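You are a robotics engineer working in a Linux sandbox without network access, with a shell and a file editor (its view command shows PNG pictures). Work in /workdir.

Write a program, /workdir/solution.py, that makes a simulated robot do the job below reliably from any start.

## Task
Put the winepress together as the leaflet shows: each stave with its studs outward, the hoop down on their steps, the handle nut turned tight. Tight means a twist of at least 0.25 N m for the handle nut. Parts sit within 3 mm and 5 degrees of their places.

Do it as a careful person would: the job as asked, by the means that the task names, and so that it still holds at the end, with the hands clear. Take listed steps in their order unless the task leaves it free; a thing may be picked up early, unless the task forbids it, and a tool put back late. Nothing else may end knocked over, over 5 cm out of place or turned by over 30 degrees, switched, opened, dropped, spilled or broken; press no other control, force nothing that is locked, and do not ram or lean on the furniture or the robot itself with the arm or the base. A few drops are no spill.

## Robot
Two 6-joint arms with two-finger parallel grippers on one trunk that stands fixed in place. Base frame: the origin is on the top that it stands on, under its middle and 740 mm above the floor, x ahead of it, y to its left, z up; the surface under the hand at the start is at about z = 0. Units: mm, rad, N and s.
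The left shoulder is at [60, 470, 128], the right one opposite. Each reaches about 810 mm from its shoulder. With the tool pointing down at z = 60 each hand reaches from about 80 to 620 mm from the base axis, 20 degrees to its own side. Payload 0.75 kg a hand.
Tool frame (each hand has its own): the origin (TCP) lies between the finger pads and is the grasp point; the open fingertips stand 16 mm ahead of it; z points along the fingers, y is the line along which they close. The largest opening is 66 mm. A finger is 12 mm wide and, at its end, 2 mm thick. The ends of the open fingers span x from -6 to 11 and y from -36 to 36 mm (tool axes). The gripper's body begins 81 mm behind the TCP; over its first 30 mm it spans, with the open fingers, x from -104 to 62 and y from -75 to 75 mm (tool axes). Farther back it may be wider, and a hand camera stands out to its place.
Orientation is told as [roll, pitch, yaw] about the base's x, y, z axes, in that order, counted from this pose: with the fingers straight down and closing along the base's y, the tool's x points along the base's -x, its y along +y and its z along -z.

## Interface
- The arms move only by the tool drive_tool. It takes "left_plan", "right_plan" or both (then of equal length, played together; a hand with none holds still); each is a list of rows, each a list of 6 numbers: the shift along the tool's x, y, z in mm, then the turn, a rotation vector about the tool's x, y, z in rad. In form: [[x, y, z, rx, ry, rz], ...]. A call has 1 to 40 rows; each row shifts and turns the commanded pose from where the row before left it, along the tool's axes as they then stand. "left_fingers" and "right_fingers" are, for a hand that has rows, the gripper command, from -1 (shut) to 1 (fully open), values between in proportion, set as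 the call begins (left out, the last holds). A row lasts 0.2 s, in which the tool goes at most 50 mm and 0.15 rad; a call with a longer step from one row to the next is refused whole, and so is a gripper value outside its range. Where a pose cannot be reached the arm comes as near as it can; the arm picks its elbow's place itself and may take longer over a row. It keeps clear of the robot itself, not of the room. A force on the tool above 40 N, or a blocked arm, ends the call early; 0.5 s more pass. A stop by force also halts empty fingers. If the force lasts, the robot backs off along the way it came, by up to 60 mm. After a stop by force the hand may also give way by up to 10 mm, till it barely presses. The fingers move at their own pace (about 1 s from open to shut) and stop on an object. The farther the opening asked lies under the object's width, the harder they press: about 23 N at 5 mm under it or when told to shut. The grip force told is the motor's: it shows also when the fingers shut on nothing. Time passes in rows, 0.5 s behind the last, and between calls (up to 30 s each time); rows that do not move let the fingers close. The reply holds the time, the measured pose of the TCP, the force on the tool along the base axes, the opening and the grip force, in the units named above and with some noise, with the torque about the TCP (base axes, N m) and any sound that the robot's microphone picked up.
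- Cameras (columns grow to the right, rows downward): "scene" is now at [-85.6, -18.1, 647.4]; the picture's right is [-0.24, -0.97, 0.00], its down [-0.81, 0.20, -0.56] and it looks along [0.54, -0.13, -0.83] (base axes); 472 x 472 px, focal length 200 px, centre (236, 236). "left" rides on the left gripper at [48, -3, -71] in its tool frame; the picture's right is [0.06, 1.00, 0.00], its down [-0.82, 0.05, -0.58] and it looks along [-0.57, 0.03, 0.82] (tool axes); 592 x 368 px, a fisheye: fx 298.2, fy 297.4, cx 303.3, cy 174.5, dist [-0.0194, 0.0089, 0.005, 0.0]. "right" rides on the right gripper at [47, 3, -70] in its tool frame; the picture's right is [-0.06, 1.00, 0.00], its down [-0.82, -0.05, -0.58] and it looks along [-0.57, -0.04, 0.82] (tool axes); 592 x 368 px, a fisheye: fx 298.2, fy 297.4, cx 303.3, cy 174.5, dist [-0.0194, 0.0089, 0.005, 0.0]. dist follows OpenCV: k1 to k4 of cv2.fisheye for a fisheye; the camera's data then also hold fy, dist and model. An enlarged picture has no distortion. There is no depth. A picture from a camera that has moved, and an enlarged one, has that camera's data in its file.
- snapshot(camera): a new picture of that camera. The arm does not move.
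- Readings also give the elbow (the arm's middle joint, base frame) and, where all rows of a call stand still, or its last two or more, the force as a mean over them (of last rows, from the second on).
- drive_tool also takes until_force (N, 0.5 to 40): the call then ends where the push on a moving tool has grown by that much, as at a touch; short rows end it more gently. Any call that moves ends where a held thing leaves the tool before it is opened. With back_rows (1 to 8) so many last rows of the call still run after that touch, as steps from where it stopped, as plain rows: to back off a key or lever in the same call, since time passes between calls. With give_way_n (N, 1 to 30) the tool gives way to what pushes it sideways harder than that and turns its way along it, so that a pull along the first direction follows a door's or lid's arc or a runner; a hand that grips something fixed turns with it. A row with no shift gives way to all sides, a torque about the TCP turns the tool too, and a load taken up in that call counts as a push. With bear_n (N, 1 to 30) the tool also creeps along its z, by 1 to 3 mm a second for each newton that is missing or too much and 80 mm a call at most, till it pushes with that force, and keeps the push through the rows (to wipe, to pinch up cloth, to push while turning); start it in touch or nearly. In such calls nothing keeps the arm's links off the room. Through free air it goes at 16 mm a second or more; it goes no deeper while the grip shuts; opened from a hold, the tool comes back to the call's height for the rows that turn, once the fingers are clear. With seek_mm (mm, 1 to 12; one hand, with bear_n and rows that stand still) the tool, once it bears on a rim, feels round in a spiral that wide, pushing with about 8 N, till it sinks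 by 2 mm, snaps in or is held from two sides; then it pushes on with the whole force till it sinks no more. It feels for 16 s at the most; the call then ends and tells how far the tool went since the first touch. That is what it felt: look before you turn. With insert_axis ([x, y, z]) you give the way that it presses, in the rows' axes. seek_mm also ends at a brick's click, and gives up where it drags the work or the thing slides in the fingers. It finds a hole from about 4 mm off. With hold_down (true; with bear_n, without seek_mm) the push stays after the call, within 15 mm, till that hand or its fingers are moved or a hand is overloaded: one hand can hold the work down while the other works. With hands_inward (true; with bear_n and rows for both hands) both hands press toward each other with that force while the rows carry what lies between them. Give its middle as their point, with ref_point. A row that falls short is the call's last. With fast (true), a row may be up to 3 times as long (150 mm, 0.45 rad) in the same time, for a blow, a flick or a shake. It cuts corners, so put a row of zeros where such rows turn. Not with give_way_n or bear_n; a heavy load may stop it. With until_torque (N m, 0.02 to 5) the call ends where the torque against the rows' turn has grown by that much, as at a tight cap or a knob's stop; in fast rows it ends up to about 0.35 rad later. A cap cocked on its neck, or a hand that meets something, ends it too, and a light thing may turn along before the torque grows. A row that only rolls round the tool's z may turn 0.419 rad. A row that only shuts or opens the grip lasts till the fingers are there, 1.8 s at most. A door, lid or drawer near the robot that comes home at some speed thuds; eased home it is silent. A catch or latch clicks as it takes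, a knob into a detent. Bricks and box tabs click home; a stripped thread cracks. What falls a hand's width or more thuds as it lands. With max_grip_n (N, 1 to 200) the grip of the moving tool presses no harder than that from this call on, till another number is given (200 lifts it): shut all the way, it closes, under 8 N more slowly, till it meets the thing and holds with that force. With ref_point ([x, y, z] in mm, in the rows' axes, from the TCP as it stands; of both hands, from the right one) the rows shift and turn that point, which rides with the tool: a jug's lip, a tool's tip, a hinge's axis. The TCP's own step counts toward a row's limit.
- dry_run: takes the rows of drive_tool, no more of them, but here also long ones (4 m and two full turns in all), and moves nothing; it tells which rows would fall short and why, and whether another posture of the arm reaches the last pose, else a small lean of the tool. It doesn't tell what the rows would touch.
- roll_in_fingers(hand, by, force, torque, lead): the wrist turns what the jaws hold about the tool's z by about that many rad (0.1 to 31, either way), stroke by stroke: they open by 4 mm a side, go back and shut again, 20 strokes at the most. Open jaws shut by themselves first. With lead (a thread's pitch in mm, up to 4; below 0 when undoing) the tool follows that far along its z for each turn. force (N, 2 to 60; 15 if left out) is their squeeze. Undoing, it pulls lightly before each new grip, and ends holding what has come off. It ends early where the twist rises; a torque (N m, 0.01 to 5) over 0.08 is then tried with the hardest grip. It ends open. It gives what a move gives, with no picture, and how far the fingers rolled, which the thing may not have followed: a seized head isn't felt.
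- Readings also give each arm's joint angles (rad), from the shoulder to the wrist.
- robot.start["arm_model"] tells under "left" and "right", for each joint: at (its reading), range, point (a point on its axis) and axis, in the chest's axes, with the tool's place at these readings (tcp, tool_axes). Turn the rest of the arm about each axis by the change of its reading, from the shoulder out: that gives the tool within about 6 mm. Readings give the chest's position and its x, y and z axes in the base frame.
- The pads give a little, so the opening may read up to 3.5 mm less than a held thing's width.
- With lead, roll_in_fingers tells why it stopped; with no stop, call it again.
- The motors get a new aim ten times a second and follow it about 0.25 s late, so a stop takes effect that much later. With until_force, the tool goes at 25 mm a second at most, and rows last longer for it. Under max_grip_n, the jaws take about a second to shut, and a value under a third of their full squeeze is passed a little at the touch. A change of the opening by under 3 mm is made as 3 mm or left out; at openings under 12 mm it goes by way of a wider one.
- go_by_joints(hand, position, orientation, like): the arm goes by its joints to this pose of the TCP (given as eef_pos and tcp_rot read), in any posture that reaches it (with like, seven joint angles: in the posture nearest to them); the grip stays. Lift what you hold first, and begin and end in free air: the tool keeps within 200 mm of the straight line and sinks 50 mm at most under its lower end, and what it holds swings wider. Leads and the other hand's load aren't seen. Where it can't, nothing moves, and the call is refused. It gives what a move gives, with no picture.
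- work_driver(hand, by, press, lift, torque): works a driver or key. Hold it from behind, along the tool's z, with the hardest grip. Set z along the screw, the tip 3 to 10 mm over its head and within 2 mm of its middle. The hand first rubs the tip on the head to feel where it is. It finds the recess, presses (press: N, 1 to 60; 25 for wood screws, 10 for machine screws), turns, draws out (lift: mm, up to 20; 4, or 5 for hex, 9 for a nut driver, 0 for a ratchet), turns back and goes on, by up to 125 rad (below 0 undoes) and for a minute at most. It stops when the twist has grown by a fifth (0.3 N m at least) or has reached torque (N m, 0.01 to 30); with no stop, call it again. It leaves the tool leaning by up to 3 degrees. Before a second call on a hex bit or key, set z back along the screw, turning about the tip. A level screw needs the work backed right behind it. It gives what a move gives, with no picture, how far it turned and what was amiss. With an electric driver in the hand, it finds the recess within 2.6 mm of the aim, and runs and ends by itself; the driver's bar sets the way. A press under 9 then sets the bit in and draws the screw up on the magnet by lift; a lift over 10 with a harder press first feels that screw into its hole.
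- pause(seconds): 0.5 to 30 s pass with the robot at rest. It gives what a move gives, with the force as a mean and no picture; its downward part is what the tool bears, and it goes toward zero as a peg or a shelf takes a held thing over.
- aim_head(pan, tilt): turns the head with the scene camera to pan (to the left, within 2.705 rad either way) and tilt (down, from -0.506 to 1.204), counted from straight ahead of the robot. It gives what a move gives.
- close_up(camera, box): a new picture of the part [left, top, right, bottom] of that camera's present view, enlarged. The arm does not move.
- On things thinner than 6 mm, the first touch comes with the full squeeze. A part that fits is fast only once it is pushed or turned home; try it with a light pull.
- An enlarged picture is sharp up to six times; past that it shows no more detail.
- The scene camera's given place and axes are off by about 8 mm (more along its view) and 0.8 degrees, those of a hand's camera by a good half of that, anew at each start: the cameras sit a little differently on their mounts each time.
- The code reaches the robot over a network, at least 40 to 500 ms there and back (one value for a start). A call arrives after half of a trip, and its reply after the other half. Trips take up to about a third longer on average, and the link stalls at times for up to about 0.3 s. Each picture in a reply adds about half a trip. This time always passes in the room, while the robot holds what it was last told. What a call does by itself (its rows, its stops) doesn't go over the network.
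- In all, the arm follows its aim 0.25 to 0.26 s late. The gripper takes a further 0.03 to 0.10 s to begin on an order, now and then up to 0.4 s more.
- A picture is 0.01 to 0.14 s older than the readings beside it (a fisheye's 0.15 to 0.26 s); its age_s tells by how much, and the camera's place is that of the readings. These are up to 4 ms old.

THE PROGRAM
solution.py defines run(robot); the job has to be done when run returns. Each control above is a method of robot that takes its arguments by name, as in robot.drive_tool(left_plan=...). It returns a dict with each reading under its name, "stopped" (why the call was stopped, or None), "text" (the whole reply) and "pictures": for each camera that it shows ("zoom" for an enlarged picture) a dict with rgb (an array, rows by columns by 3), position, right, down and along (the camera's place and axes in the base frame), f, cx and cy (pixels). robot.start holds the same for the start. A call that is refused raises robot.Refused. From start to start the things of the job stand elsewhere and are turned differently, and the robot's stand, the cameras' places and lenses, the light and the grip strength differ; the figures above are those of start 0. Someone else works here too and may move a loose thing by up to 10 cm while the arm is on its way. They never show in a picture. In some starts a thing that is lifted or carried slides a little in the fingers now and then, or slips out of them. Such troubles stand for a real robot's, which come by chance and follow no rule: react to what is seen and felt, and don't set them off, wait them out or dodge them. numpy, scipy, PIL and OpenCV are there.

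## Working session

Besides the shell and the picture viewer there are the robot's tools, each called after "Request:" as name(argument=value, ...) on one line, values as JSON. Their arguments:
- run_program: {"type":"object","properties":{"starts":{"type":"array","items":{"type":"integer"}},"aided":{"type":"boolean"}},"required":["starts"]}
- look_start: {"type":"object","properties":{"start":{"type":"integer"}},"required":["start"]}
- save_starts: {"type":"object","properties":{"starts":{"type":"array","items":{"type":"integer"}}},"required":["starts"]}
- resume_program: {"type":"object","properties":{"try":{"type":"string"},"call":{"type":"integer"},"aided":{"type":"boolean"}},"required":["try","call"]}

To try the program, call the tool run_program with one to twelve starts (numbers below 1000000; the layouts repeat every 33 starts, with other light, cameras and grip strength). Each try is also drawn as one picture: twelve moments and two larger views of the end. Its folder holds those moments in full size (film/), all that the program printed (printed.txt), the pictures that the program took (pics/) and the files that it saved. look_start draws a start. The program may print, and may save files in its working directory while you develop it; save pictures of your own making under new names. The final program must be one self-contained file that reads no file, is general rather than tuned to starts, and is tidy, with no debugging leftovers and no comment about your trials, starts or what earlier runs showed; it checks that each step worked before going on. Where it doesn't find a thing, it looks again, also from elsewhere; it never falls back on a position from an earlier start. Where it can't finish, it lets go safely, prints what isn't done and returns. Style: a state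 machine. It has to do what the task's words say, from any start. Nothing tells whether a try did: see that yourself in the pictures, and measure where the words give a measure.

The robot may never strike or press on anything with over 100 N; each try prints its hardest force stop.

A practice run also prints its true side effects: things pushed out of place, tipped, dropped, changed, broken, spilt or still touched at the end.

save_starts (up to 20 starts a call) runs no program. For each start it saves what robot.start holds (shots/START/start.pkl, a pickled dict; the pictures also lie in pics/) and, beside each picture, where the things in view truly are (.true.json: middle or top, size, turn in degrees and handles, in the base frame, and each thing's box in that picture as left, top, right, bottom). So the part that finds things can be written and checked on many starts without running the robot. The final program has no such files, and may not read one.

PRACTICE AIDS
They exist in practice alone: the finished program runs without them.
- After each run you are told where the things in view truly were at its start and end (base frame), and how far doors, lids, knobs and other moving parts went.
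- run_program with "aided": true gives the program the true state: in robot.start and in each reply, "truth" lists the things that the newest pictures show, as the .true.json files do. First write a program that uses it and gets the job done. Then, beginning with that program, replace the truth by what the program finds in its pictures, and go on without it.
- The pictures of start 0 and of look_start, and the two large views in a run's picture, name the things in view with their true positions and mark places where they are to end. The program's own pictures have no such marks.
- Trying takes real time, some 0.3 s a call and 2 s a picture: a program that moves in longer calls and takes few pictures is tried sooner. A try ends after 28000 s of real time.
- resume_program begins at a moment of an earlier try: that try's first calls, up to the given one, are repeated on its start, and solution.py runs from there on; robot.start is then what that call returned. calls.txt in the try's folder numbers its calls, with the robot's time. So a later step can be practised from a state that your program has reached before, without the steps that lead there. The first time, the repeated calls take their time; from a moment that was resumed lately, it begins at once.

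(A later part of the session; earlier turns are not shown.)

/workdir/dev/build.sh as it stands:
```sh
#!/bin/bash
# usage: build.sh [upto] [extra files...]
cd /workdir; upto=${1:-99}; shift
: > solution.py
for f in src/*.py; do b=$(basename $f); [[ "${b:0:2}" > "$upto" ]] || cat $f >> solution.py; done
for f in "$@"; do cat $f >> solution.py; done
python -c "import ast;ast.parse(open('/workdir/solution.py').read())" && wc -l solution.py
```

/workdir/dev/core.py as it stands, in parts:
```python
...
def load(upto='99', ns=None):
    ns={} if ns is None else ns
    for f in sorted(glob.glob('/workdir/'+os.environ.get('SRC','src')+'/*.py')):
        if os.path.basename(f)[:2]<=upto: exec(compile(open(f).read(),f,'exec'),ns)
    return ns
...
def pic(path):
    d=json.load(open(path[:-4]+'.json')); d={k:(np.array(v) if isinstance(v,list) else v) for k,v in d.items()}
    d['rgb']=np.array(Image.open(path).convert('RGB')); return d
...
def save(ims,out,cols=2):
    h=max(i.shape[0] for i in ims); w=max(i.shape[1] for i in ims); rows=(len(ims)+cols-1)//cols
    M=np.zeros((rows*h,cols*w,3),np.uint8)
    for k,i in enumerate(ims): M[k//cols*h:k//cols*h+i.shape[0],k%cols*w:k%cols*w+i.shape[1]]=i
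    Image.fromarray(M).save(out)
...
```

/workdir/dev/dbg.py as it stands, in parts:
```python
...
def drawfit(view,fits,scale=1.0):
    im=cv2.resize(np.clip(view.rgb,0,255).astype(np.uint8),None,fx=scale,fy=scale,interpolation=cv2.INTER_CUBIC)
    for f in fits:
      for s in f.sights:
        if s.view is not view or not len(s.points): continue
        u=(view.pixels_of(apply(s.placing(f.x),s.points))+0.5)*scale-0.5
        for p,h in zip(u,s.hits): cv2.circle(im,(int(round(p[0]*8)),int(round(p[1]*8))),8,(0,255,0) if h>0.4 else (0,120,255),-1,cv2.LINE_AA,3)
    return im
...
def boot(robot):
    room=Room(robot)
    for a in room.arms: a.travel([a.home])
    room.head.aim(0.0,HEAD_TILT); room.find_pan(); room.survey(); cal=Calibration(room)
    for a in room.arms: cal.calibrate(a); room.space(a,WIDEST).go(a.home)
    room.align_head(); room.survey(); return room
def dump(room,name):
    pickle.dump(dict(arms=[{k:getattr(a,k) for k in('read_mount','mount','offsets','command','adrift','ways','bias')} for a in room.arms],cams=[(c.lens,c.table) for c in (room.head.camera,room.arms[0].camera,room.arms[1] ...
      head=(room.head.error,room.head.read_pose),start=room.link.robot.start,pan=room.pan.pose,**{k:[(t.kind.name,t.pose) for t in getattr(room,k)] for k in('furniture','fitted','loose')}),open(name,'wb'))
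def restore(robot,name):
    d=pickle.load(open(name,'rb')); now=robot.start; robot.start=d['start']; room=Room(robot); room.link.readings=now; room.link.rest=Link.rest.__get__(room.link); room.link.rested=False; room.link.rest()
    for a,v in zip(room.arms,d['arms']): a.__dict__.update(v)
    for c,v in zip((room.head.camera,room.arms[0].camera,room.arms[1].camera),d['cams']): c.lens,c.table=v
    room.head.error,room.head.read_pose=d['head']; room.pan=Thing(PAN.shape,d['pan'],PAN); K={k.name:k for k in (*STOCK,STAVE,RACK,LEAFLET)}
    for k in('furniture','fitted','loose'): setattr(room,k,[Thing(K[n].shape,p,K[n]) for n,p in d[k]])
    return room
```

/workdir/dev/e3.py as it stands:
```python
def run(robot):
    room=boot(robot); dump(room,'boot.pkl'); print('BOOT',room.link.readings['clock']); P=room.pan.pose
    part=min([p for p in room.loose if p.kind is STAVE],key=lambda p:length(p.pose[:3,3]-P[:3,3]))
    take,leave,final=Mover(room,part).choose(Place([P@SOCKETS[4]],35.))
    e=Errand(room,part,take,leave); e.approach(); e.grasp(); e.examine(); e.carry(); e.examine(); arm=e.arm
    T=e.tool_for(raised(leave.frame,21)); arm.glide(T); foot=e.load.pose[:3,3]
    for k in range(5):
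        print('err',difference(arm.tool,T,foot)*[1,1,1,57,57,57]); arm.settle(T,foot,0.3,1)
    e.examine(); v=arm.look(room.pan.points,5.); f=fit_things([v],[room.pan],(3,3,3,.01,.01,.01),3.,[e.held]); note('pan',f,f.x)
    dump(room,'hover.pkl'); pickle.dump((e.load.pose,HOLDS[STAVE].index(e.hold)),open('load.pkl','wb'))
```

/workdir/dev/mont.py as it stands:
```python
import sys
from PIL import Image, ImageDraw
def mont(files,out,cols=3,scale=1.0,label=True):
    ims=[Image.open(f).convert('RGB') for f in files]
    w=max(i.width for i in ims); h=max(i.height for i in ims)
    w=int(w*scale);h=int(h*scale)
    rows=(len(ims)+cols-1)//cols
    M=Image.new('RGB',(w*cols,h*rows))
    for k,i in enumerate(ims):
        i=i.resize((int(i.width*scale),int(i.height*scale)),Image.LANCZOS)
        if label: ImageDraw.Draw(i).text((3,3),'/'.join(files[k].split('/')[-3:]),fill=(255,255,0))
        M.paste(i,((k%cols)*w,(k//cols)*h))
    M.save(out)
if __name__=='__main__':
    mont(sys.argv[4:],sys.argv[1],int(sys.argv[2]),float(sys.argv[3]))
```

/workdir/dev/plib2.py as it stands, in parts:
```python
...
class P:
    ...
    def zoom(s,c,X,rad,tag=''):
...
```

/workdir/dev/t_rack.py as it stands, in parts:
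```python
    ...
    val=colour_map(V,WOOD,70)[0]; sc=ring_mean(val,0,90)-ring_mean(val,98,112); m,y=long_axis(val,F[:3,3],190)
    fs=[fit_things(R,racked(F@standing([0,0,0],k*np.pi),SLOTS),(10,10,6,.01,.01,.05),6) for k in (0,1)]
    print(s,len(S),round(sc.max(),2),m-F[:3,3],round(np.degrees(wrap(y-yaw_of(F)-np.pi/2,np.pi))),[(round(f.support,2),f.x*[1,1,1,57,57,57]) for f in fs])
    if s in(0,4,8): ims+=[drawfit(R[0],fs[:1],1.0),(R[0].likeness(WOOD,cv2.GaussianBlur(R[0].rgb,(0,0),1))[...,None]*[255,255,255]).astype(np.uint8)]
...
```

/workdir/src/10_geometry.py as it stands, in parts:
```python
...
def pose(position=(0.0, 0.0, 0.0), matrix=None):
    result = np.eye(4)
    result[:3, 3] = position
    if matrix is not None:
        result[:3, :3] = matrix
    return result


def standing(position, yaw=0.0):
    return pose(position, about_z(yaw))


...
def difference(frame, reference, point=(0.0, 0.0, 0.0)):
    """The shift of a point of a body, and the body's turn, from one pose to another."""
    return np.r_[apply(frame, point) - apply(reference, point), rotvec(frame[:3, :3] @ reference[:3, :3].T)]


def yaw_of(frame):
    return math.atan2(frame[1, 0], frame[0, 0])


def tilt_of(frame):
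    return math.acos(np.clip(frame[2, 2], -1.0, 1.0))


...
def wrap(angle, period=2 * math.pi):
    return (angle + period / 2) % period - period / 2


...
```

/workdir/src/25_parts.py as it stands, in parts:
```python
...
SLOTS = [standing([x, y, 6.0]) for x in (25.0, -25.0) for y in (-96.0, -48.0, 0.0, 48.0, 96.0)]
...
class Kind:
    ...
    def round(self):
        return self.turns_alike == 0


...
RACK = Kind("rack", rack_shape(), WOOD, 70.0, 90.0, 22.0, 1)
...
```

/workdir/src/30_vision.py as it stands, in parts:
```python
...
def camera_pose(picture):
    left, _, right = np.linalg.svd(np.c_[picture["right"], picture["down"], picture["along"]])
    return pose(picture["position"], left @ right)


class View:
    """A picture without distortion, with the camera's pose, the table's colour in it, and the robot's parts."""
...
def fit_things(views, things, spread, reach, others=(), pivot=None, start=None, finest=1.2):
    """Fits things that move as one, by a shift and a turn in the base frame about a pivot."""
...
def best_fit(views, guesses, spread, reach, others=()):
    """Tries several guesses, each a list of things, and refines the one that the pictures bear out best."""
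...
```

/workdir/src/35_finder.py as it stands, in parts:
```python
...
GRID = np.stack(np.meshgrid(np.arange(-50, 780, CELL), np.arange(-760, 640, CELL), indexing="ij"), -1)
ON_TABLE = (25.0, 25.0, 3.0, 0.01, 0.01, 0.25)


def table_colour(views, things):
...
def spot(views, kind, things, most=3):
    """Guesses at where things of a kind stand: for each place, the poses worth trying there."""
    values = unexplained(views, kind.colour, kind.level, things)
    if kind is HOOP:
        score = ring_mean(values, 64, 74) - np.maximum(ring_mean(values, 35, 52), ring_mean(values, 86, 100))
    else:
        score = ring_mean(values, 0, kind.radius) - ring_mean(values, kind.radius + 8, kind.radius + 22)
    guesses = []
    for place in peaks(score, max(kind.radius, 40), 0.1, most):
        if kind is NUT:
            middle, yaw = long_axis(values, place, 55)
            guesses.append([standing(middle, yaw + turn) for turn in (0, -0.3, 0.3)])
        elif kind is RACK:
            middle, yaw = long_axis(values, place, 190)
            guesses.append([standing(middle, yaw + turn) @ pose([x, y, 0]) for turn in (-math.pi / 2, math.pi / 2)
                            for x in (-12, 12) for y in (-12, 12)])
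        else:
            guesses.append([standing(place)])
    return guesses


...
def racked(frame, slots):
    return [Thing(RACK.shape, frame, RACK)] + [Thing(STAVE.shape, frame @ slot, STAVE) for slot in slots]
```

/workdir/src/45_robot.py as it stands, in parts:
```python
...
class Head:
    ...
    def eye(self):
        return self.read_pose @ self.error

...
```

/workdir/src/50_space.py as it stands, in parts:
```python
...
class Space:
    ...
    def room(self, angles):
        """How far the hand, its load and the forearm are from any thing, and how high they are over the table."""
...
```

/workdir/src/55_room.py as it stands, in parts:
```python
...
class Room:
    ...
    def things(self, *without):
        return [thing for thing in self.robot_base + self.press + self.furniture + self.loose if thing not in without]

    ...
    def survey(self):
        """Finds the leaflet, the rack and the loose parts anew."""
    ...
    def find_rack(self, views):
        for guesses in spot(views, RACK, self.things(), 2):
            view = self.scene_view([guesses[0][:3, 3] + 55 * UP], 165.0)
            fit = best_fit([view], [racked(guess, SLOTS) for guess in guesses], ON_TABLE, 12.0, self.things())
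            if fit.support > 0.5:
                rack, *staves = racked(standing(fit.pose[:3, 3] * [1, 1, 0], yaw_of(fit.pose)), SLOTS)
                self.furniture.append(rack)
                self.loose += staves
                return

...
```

```bash
cd /workdir; R=runs/015_start12; python dev/mont.py tmp/m.png 3 0.7 $R/n013_seen.jpg $R/n015_held.jpg $R/n016_scene.jpg $R/n019_held.jpg $R/n020_scene.jpg $R/n021_pan.jpg; grep -n "118\.[0-9] s" $R/calls.txt; tail -3 $R/calls.txt
```

```text
68:68 118.6 s pause
69:69 118.9 s close_up
105 165.6 s close_up
106 165.9 s close_up
107 166.3 s close_up
```

View /workdir/tmp/m.png

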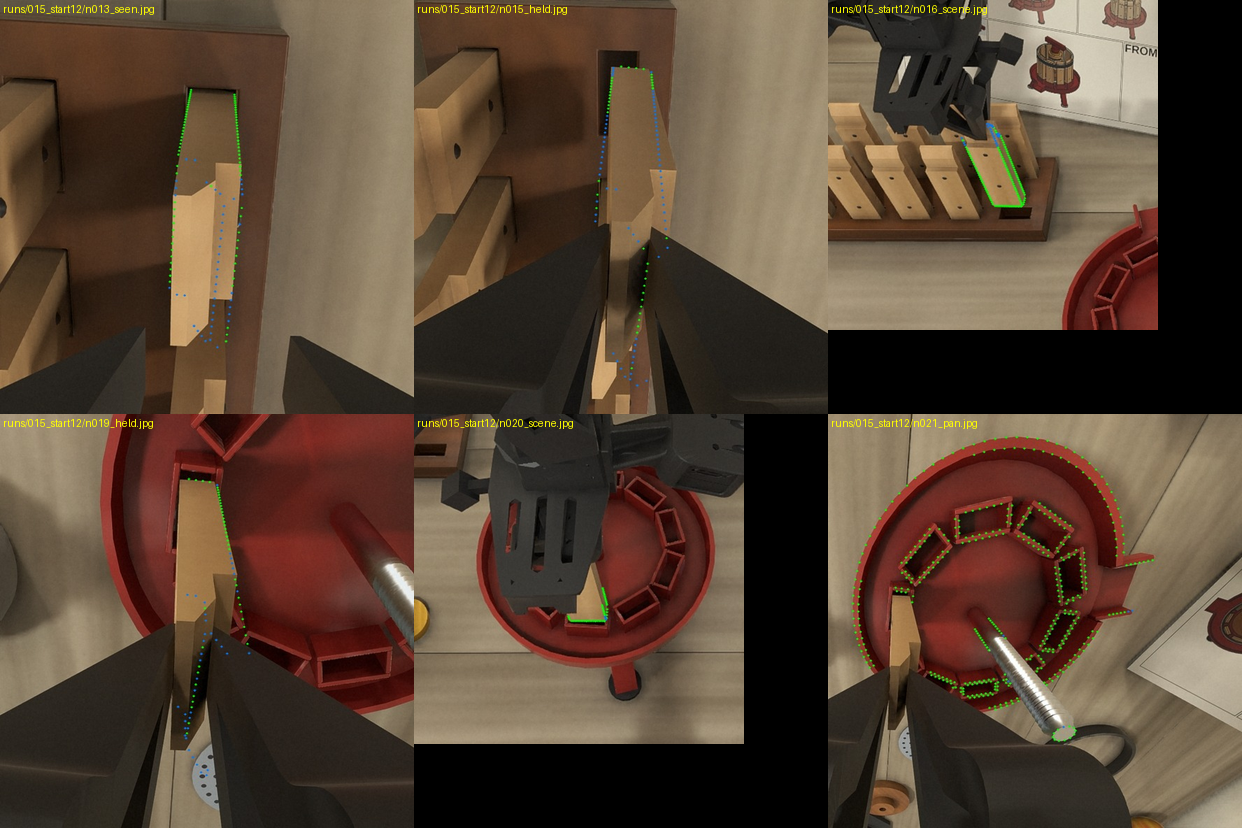

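```bash
cd /workdir; python - <<'EOF'
s=open('dev/t_rack.py').read()
s=s.replace("(10,10,6,.01,.01,.05)","(10,10,.02,1e-4,1e-4,.05)").replace("print(s,len(S),round(sc.max(),2),m-F[:3,3],round(np.degrees(wrap(y-yaw_of(F)-np.pi/2,np.pi))),","print(s,[round(f.support,2) for dz in (-3,3) for f in [fit_things(R,racked(F@standing([0,0,dz],k*np.pi),SLOTS),(10,10,.02,1e-4,1e-4,.05),6) for k in (0,1)]],")
open('dev/t_rack.py','w').write(s)
EOF
python dev/t_rack.py; python - <<'EOF'
from PIL import Image
im=Image.open('/workdir/tmp/m.png').crop((0,0,472,472)).crop((30,100,300,340)).resize((1080,960),Image.LANCZOS); im.save('/workdir/tmp/m.png')
EOF
```

```text
load 0.4305868148803711
0 [0.63, 0.59, 0.63, 0.42] [(0.66, array([ 1. , -1.2, -0. ,  0. , -0. , -0.4])), (0.53, array([-2.7, -2.5, -0. , -0. , -0. , -0.7]))]
4 [0.59, 0.57, 0.65, 0.45] [(0.67, array([ 0.9,  1.2,  0. ,  0. , -0. ,  0.4])), (0.53, array([-2.9, -1. , -0. , -0. , -0. ,  0.1]))]
8 [0.63, 0.57, 0.69, 0.39] [(0.72, array([-0.4,  1.5,  0. ,  0. , -0. , -0.1])), (0.51, array([-3.7, -1.3, -0. ,  0. , -0. , -0.4]))]
10 [0.64, 0.5, 0.66, 0.47] [(0.68, array([ 0.1,  0.8,  0. , -0. , -0. ,  0.4])), (0.54, array([-3.1, -1. , -0. , -0. ,  0. ,  0.1]))]
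16 [0.67, 0.52, 0.69, 0.44] [(0.72, array([ 1.2, -0.3,  0. , -0. , -0. , -0.5])), (0.58, array([-0.7, -1.9, -0. , -0. ,  0. , -0.7]))]
19 [0.52, 0.53, 0.64, 0.46] [(0.66, array([ 0.7,  1. ,  0. ,  0. , -0. ,  0.2])), (0.44, array([-4.6, -1.9, -0. ,  0. , -0. , -0.7]))]
25 [0.65, 0.53, 0.69, 0.38] [(0.72, array([ 2.9,  0.2,  0. ,  0. , -0. , -0.6])), (0.43, array([-0.8, -4.5, -0. , -0. , -0. , -1.4]))]
29 [0.48, 0.58, 0.68, 0.4] [(0.72, array([ 4.1, -0. ,  0. ,  0. , -0. , -0.5])), (0.5, array([ 0.1, -2.7, -0. , -0. , -0. , -1. ]))]
```

```bash
cd /workdir; python - <<'EOF'
s=open('src/55_room.py').read()
s=s.replace('''            fit = best_fit([view], [racked(guess, SLOTS) for guess in guesses], ON_TABLE, 12.0, self.things())
''','''            rough = best_fit([view], [racked(guess, SLOTS) for guess in guesses], LEVEL, 12.0, self.things()).pose
            fit = max((fit_things([view], racked(rough @ standing([0, 0, 0], yaw), SLOTS), LEVEL, 6.0, self.things())
                       for yaw in (0.0, math.pi)), key=lambda fit: fit.support)
''')
open('src/55_room.py','w').write(s)
s=open('src/35_finder.py').read()
s=s.replace('''0.01, 0.01, 0.25)
''','''0.01, 0.01, 0.25)
LEVEL = (25.0, 25.0, 0.02, 1e-4, 1e-4, 0.25)
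''').replace('''            guesses.append([standing(middle, yaw + turn) @ pose([x, y, 0]) for turn in (-math.pi / 2, math.pi / 2)
                            for x in (-12, 12) for y in (-12, 12)])''','''            guesses.append([standing(middle, yaw + math.pi / 2) @ pose([x, y, 0]) for x in (-12, 12) for y in (-12, 12)])''')
open('src/35_finder.py','w').write(s)
s=open('dev/e3.py').read()
s=s.replace("room=boot(robot); dump(room,'boot.pkl'); print('BOOT',room.link.readings['clock']);","room=restore(robot,'/workdir/runs/015_start12/boot.pkl'); room.survey(); print(room.loose[0].pose[:3,3],yaw_of(room.loose[0].pose));")
open('dev/e3.py','w').write(s)
EOF
dev/build.sh 65 dev/dbg.py dev/e3.py
```

```text
1643 solution.py
```

Request:
resume_program(try="015_start12", call=68)

```text
start 12: the program crashed; ended at 127 s after 13 calls; force stops 0; side effects: none; picture: runs/016_start12/film.png
truly, at the start (base frame, mm): press pan middle [215.0, 59.0, 100.0], turned 105.0 degrees; stave middle [395.0, 421.0, 62.0], turned -90.0 degrees; stave middle [395.0, 373.0, 62.0], turned -90.0 degrees; stave middle [395.0, 325.0, 62.0], turned -90.0 degrees; stave middle [395.0, 277.0, 62.0], turned -90.0 degrees; stave middle [395.0, 229.0, 62.0], turned -90.0 degrees; stave middle [345.0, 421.0, 62.0], turned -90.0 degrees; stave middle [345.0, 373.0, 62.0], turned -90.0 degrees; stave middle [345.0, 325.0, 62.0], turned -90.0 degrees; stave middle [345.0, 277.0, 62.0], turned -90.0 degrees; stave middle [345.0, 229.0, 62.0], turned -90.0 degrees; hoop middle [462.0, -181.0, 9.0], turned -77.0 degrees; drain disc middle [213.0, -164.0, 11.0], turned 4.0 degrees; pressing plate middle [143.0, -323.0, 15.0], turned -54.0 degrees; spacer block middle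 [326.0, -340.0, 15.0], turned -151.0 degrees; spacer block middle [441.0, -380.0, 15.0], turned -78.0 degrees
truly, at the end (base frame, mm): press pan middle [215.0, 59.0, 100.0], turned 105.0 degrees; stave middle [395.0, 421.0, 62.0], turned -90.0 degrees; stave middle [395.0, 373.0, 62.0], turned -90.0 degrees; stave middle [395.0, 325.0, 62.0], turned -90.0 degrees; stave middle [395.0, 277.0, 62.0], turned -90.0 degrees; stave middle [395.0, 229.0, 62.0], turned -90.0 degrees; stave middle [345.0, 421.0, 62.0], turned -90.0 degrees; stave middle [345.0, 373.0, 62.0], turned -90.0 degrees; stave middle [345.0, 325.0, 62.0], turned -90.0 degrees; stave middle [345.0, 277.0, 62.0], turned -90.0 degrees; stave middle [345.0, 229.0, 62.0], turned -90.0 degrees; hoop middle [462.0, -181.0, 9.0], turned -77.0 degrees; drain disc middle [213.0, -164.0, 11.0], turned 4.0 degrees; pressing plate middle [143.0, -323.0, 15.0], turned -54.0 degrees; spacer block middle [326.0, -340.0, 15.0], turned -151.0 degrees; spacer block middle [441.0, -380.0, 15.0], turned -78.0 degrees
[ 462.7 -187.    -0. ] 0.002062526548842481
Traceback (most recent call last):
  File "solution.py", line 1636, in run
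    part=min([p for p in room.loose if p.kind is STAVE],key=lambda p:length(p.pose[:3,3]-P[:3,3]))
ValueError: min() iterable argument is empty
```

```bash
cd /workdir; ls runs/016_start12/pics | grep png | tr '\n' ' '; cat > dev/t_r2.py <<'EOF'
exec(open('/workdir/dev/mock.py').read()); exec(open('/workdir/dev/dbg.py').read())
d=pickle.load(open('runs/015_start12/boot.pkl','rb')); err=d['head'][0]; tb=d['cams'][0][1]; print(difference(err,np.eye(4))*[1,1,1,57,57,57])
F=sorted(glob.glob('runs/016_start12/pics/*zoom.png')); P=[pic(f) for f in F]; V=[View(p,camera_pose(p)@err,tb) for p in P]
g=spot(V[:2],RACK,[],2); print([x[0][:3,3] for x in g]); v=V[3]; ims=[]
for yaw in (0,np.pi):
  for sp in (LEVEL,ON_TABLE):
    f=best_fit([v],[racked(x@standing([0,0,0],yaw),SLOTS) for x in g[0]],sp,12.); print(f.support,f.pose[:3,3],yaw_of(f.pose),np.degrees(tilt_of(f.pose))); ims.append(drawfit(v,[f],1.2))
save(ims,'tmp/m.png',2)
EOF
python dev/t_r2.py
```

```text
088_zoom.png 089_zoom.png 090_zoom.png 091_zoom.png 092_zoom.png 093_zoom.png 095_zoom.png 096_zoom.png 097_zoom.png 098_zoom.png 099_zoom.png 100_zoom.png [ -5.    5.  -14.2  -0.5   0.6   0.7]
[array([397.6, 340.1,   0. ]), array([397.6, 336.1,   0. ])]
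0.3302663564682007 [368.9 316.2  -0. ] 3.1156950140763815 0.000909418832340527
0.40780290961265564 [378.7 322.5  -7.6] 3.125489081646991 3.743990047918603
0.5308069586753845 [372.9 319.   -0. ] -0.017453009678007433 0.0006984656400391855
0.5618426203727722 [376.3 321.2  -3.8] -0.013960052636722987 1.1999596375183446
```

View /workdir/tmp/m.png

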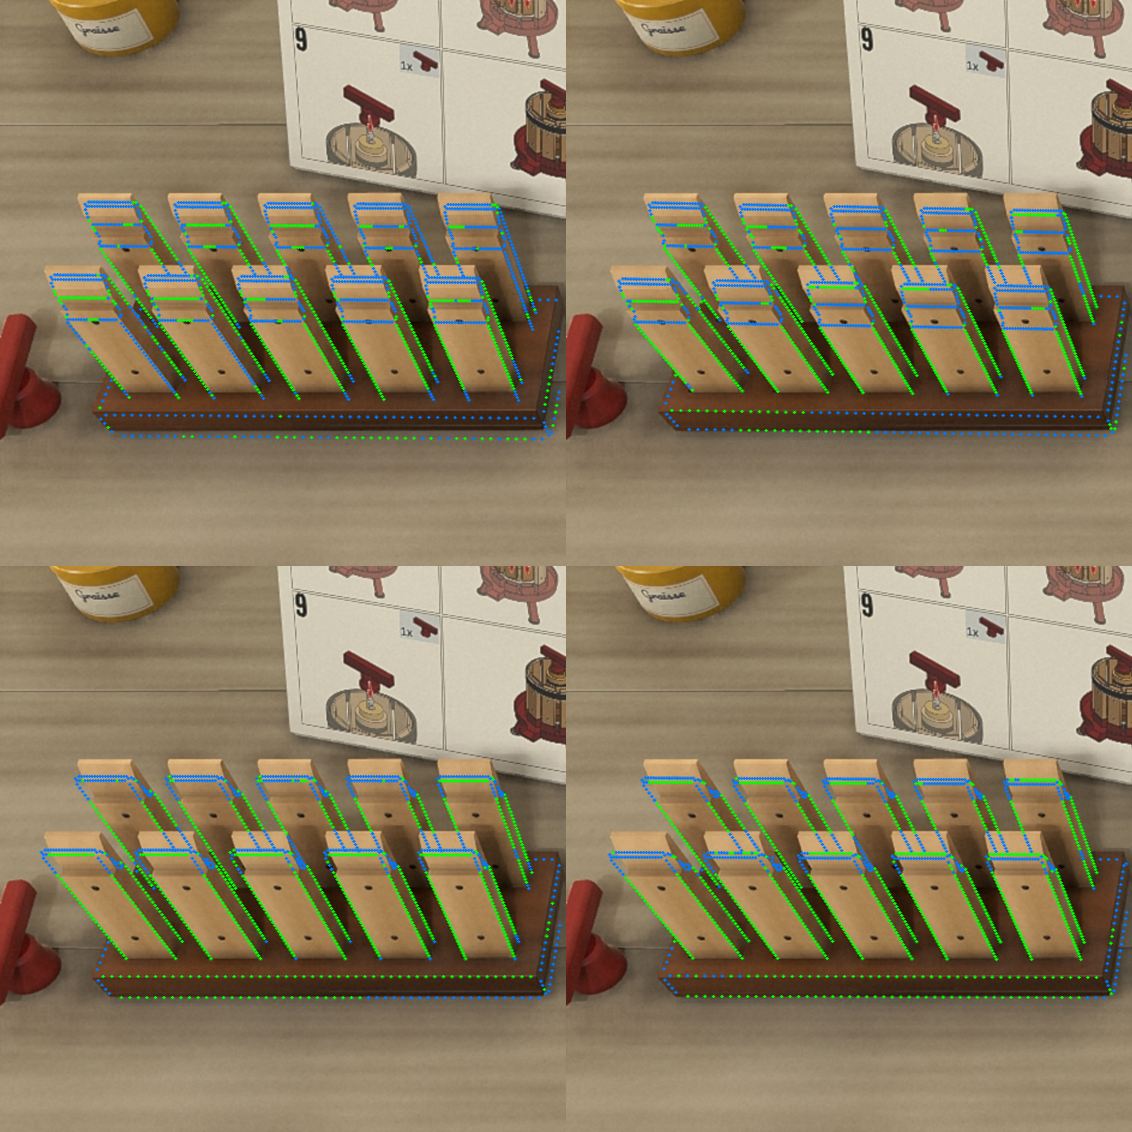

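```bash
cd /workdir; ls; ls src dev runs; wc -l src/*
```

```text
dev
old
pics
runs
shots
solution.py
src
start0
tmp
dev:
a9.py
a9b.py
a9c.py
a9d.py
a9e.py
a9f.py
build.sh
c1.py
c2.py
c2b.py
c3.py
c4.py
c5.py
c6.py
c7.py
calib.py
col.py
core.py
dbg.py
e1.py
e2.py
e3.py
mock.py
mont.py
p1.py
p2.py
p3.py
p4.py
p5.py
p6.py
plib.py
plib2.py
s1.py
s2.py
s3.py
s4.py
s5.py
s6.py
s7.py
shapes_g.py
t_find.py
t_plan.py
t_r2.py
t_rack.py

runs:
002_start1
004_start8
005_start8
006_start8
007_start12
008_start8
009_start2
009_start20
010_start0
010_start10
010_start16
010_start19
010_start25
010_start29
010_start4
010_start8
011_start0
011_start12
012_start0
012_start12
013_start0
014_start0
015_start12
016_start12

src:
00_head.py
10_geometry.py
20_shapes.py
25_parts.py
30_vision.py
35_finder.py
40_kinematics.py
45_robot.py
50_space.py
55_room.py
58_calibration.py
60_holds.py
65_errand.py
   14 src/00_head.py
  113 src/10_geometry.py
  225 src/20_shapes.py
  144 src/25_parts.py
  189 src/30_vision.py
  127 src/35_finder.py
   52 src/40_kinematics.py
  240 src/45_robot.py
   91 src/50_space.py
   94 src/55_room.py
  107 src/58_calibration.py
  124 src/60_holds.py
   80 src/65_errand.py
 1600 total
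```

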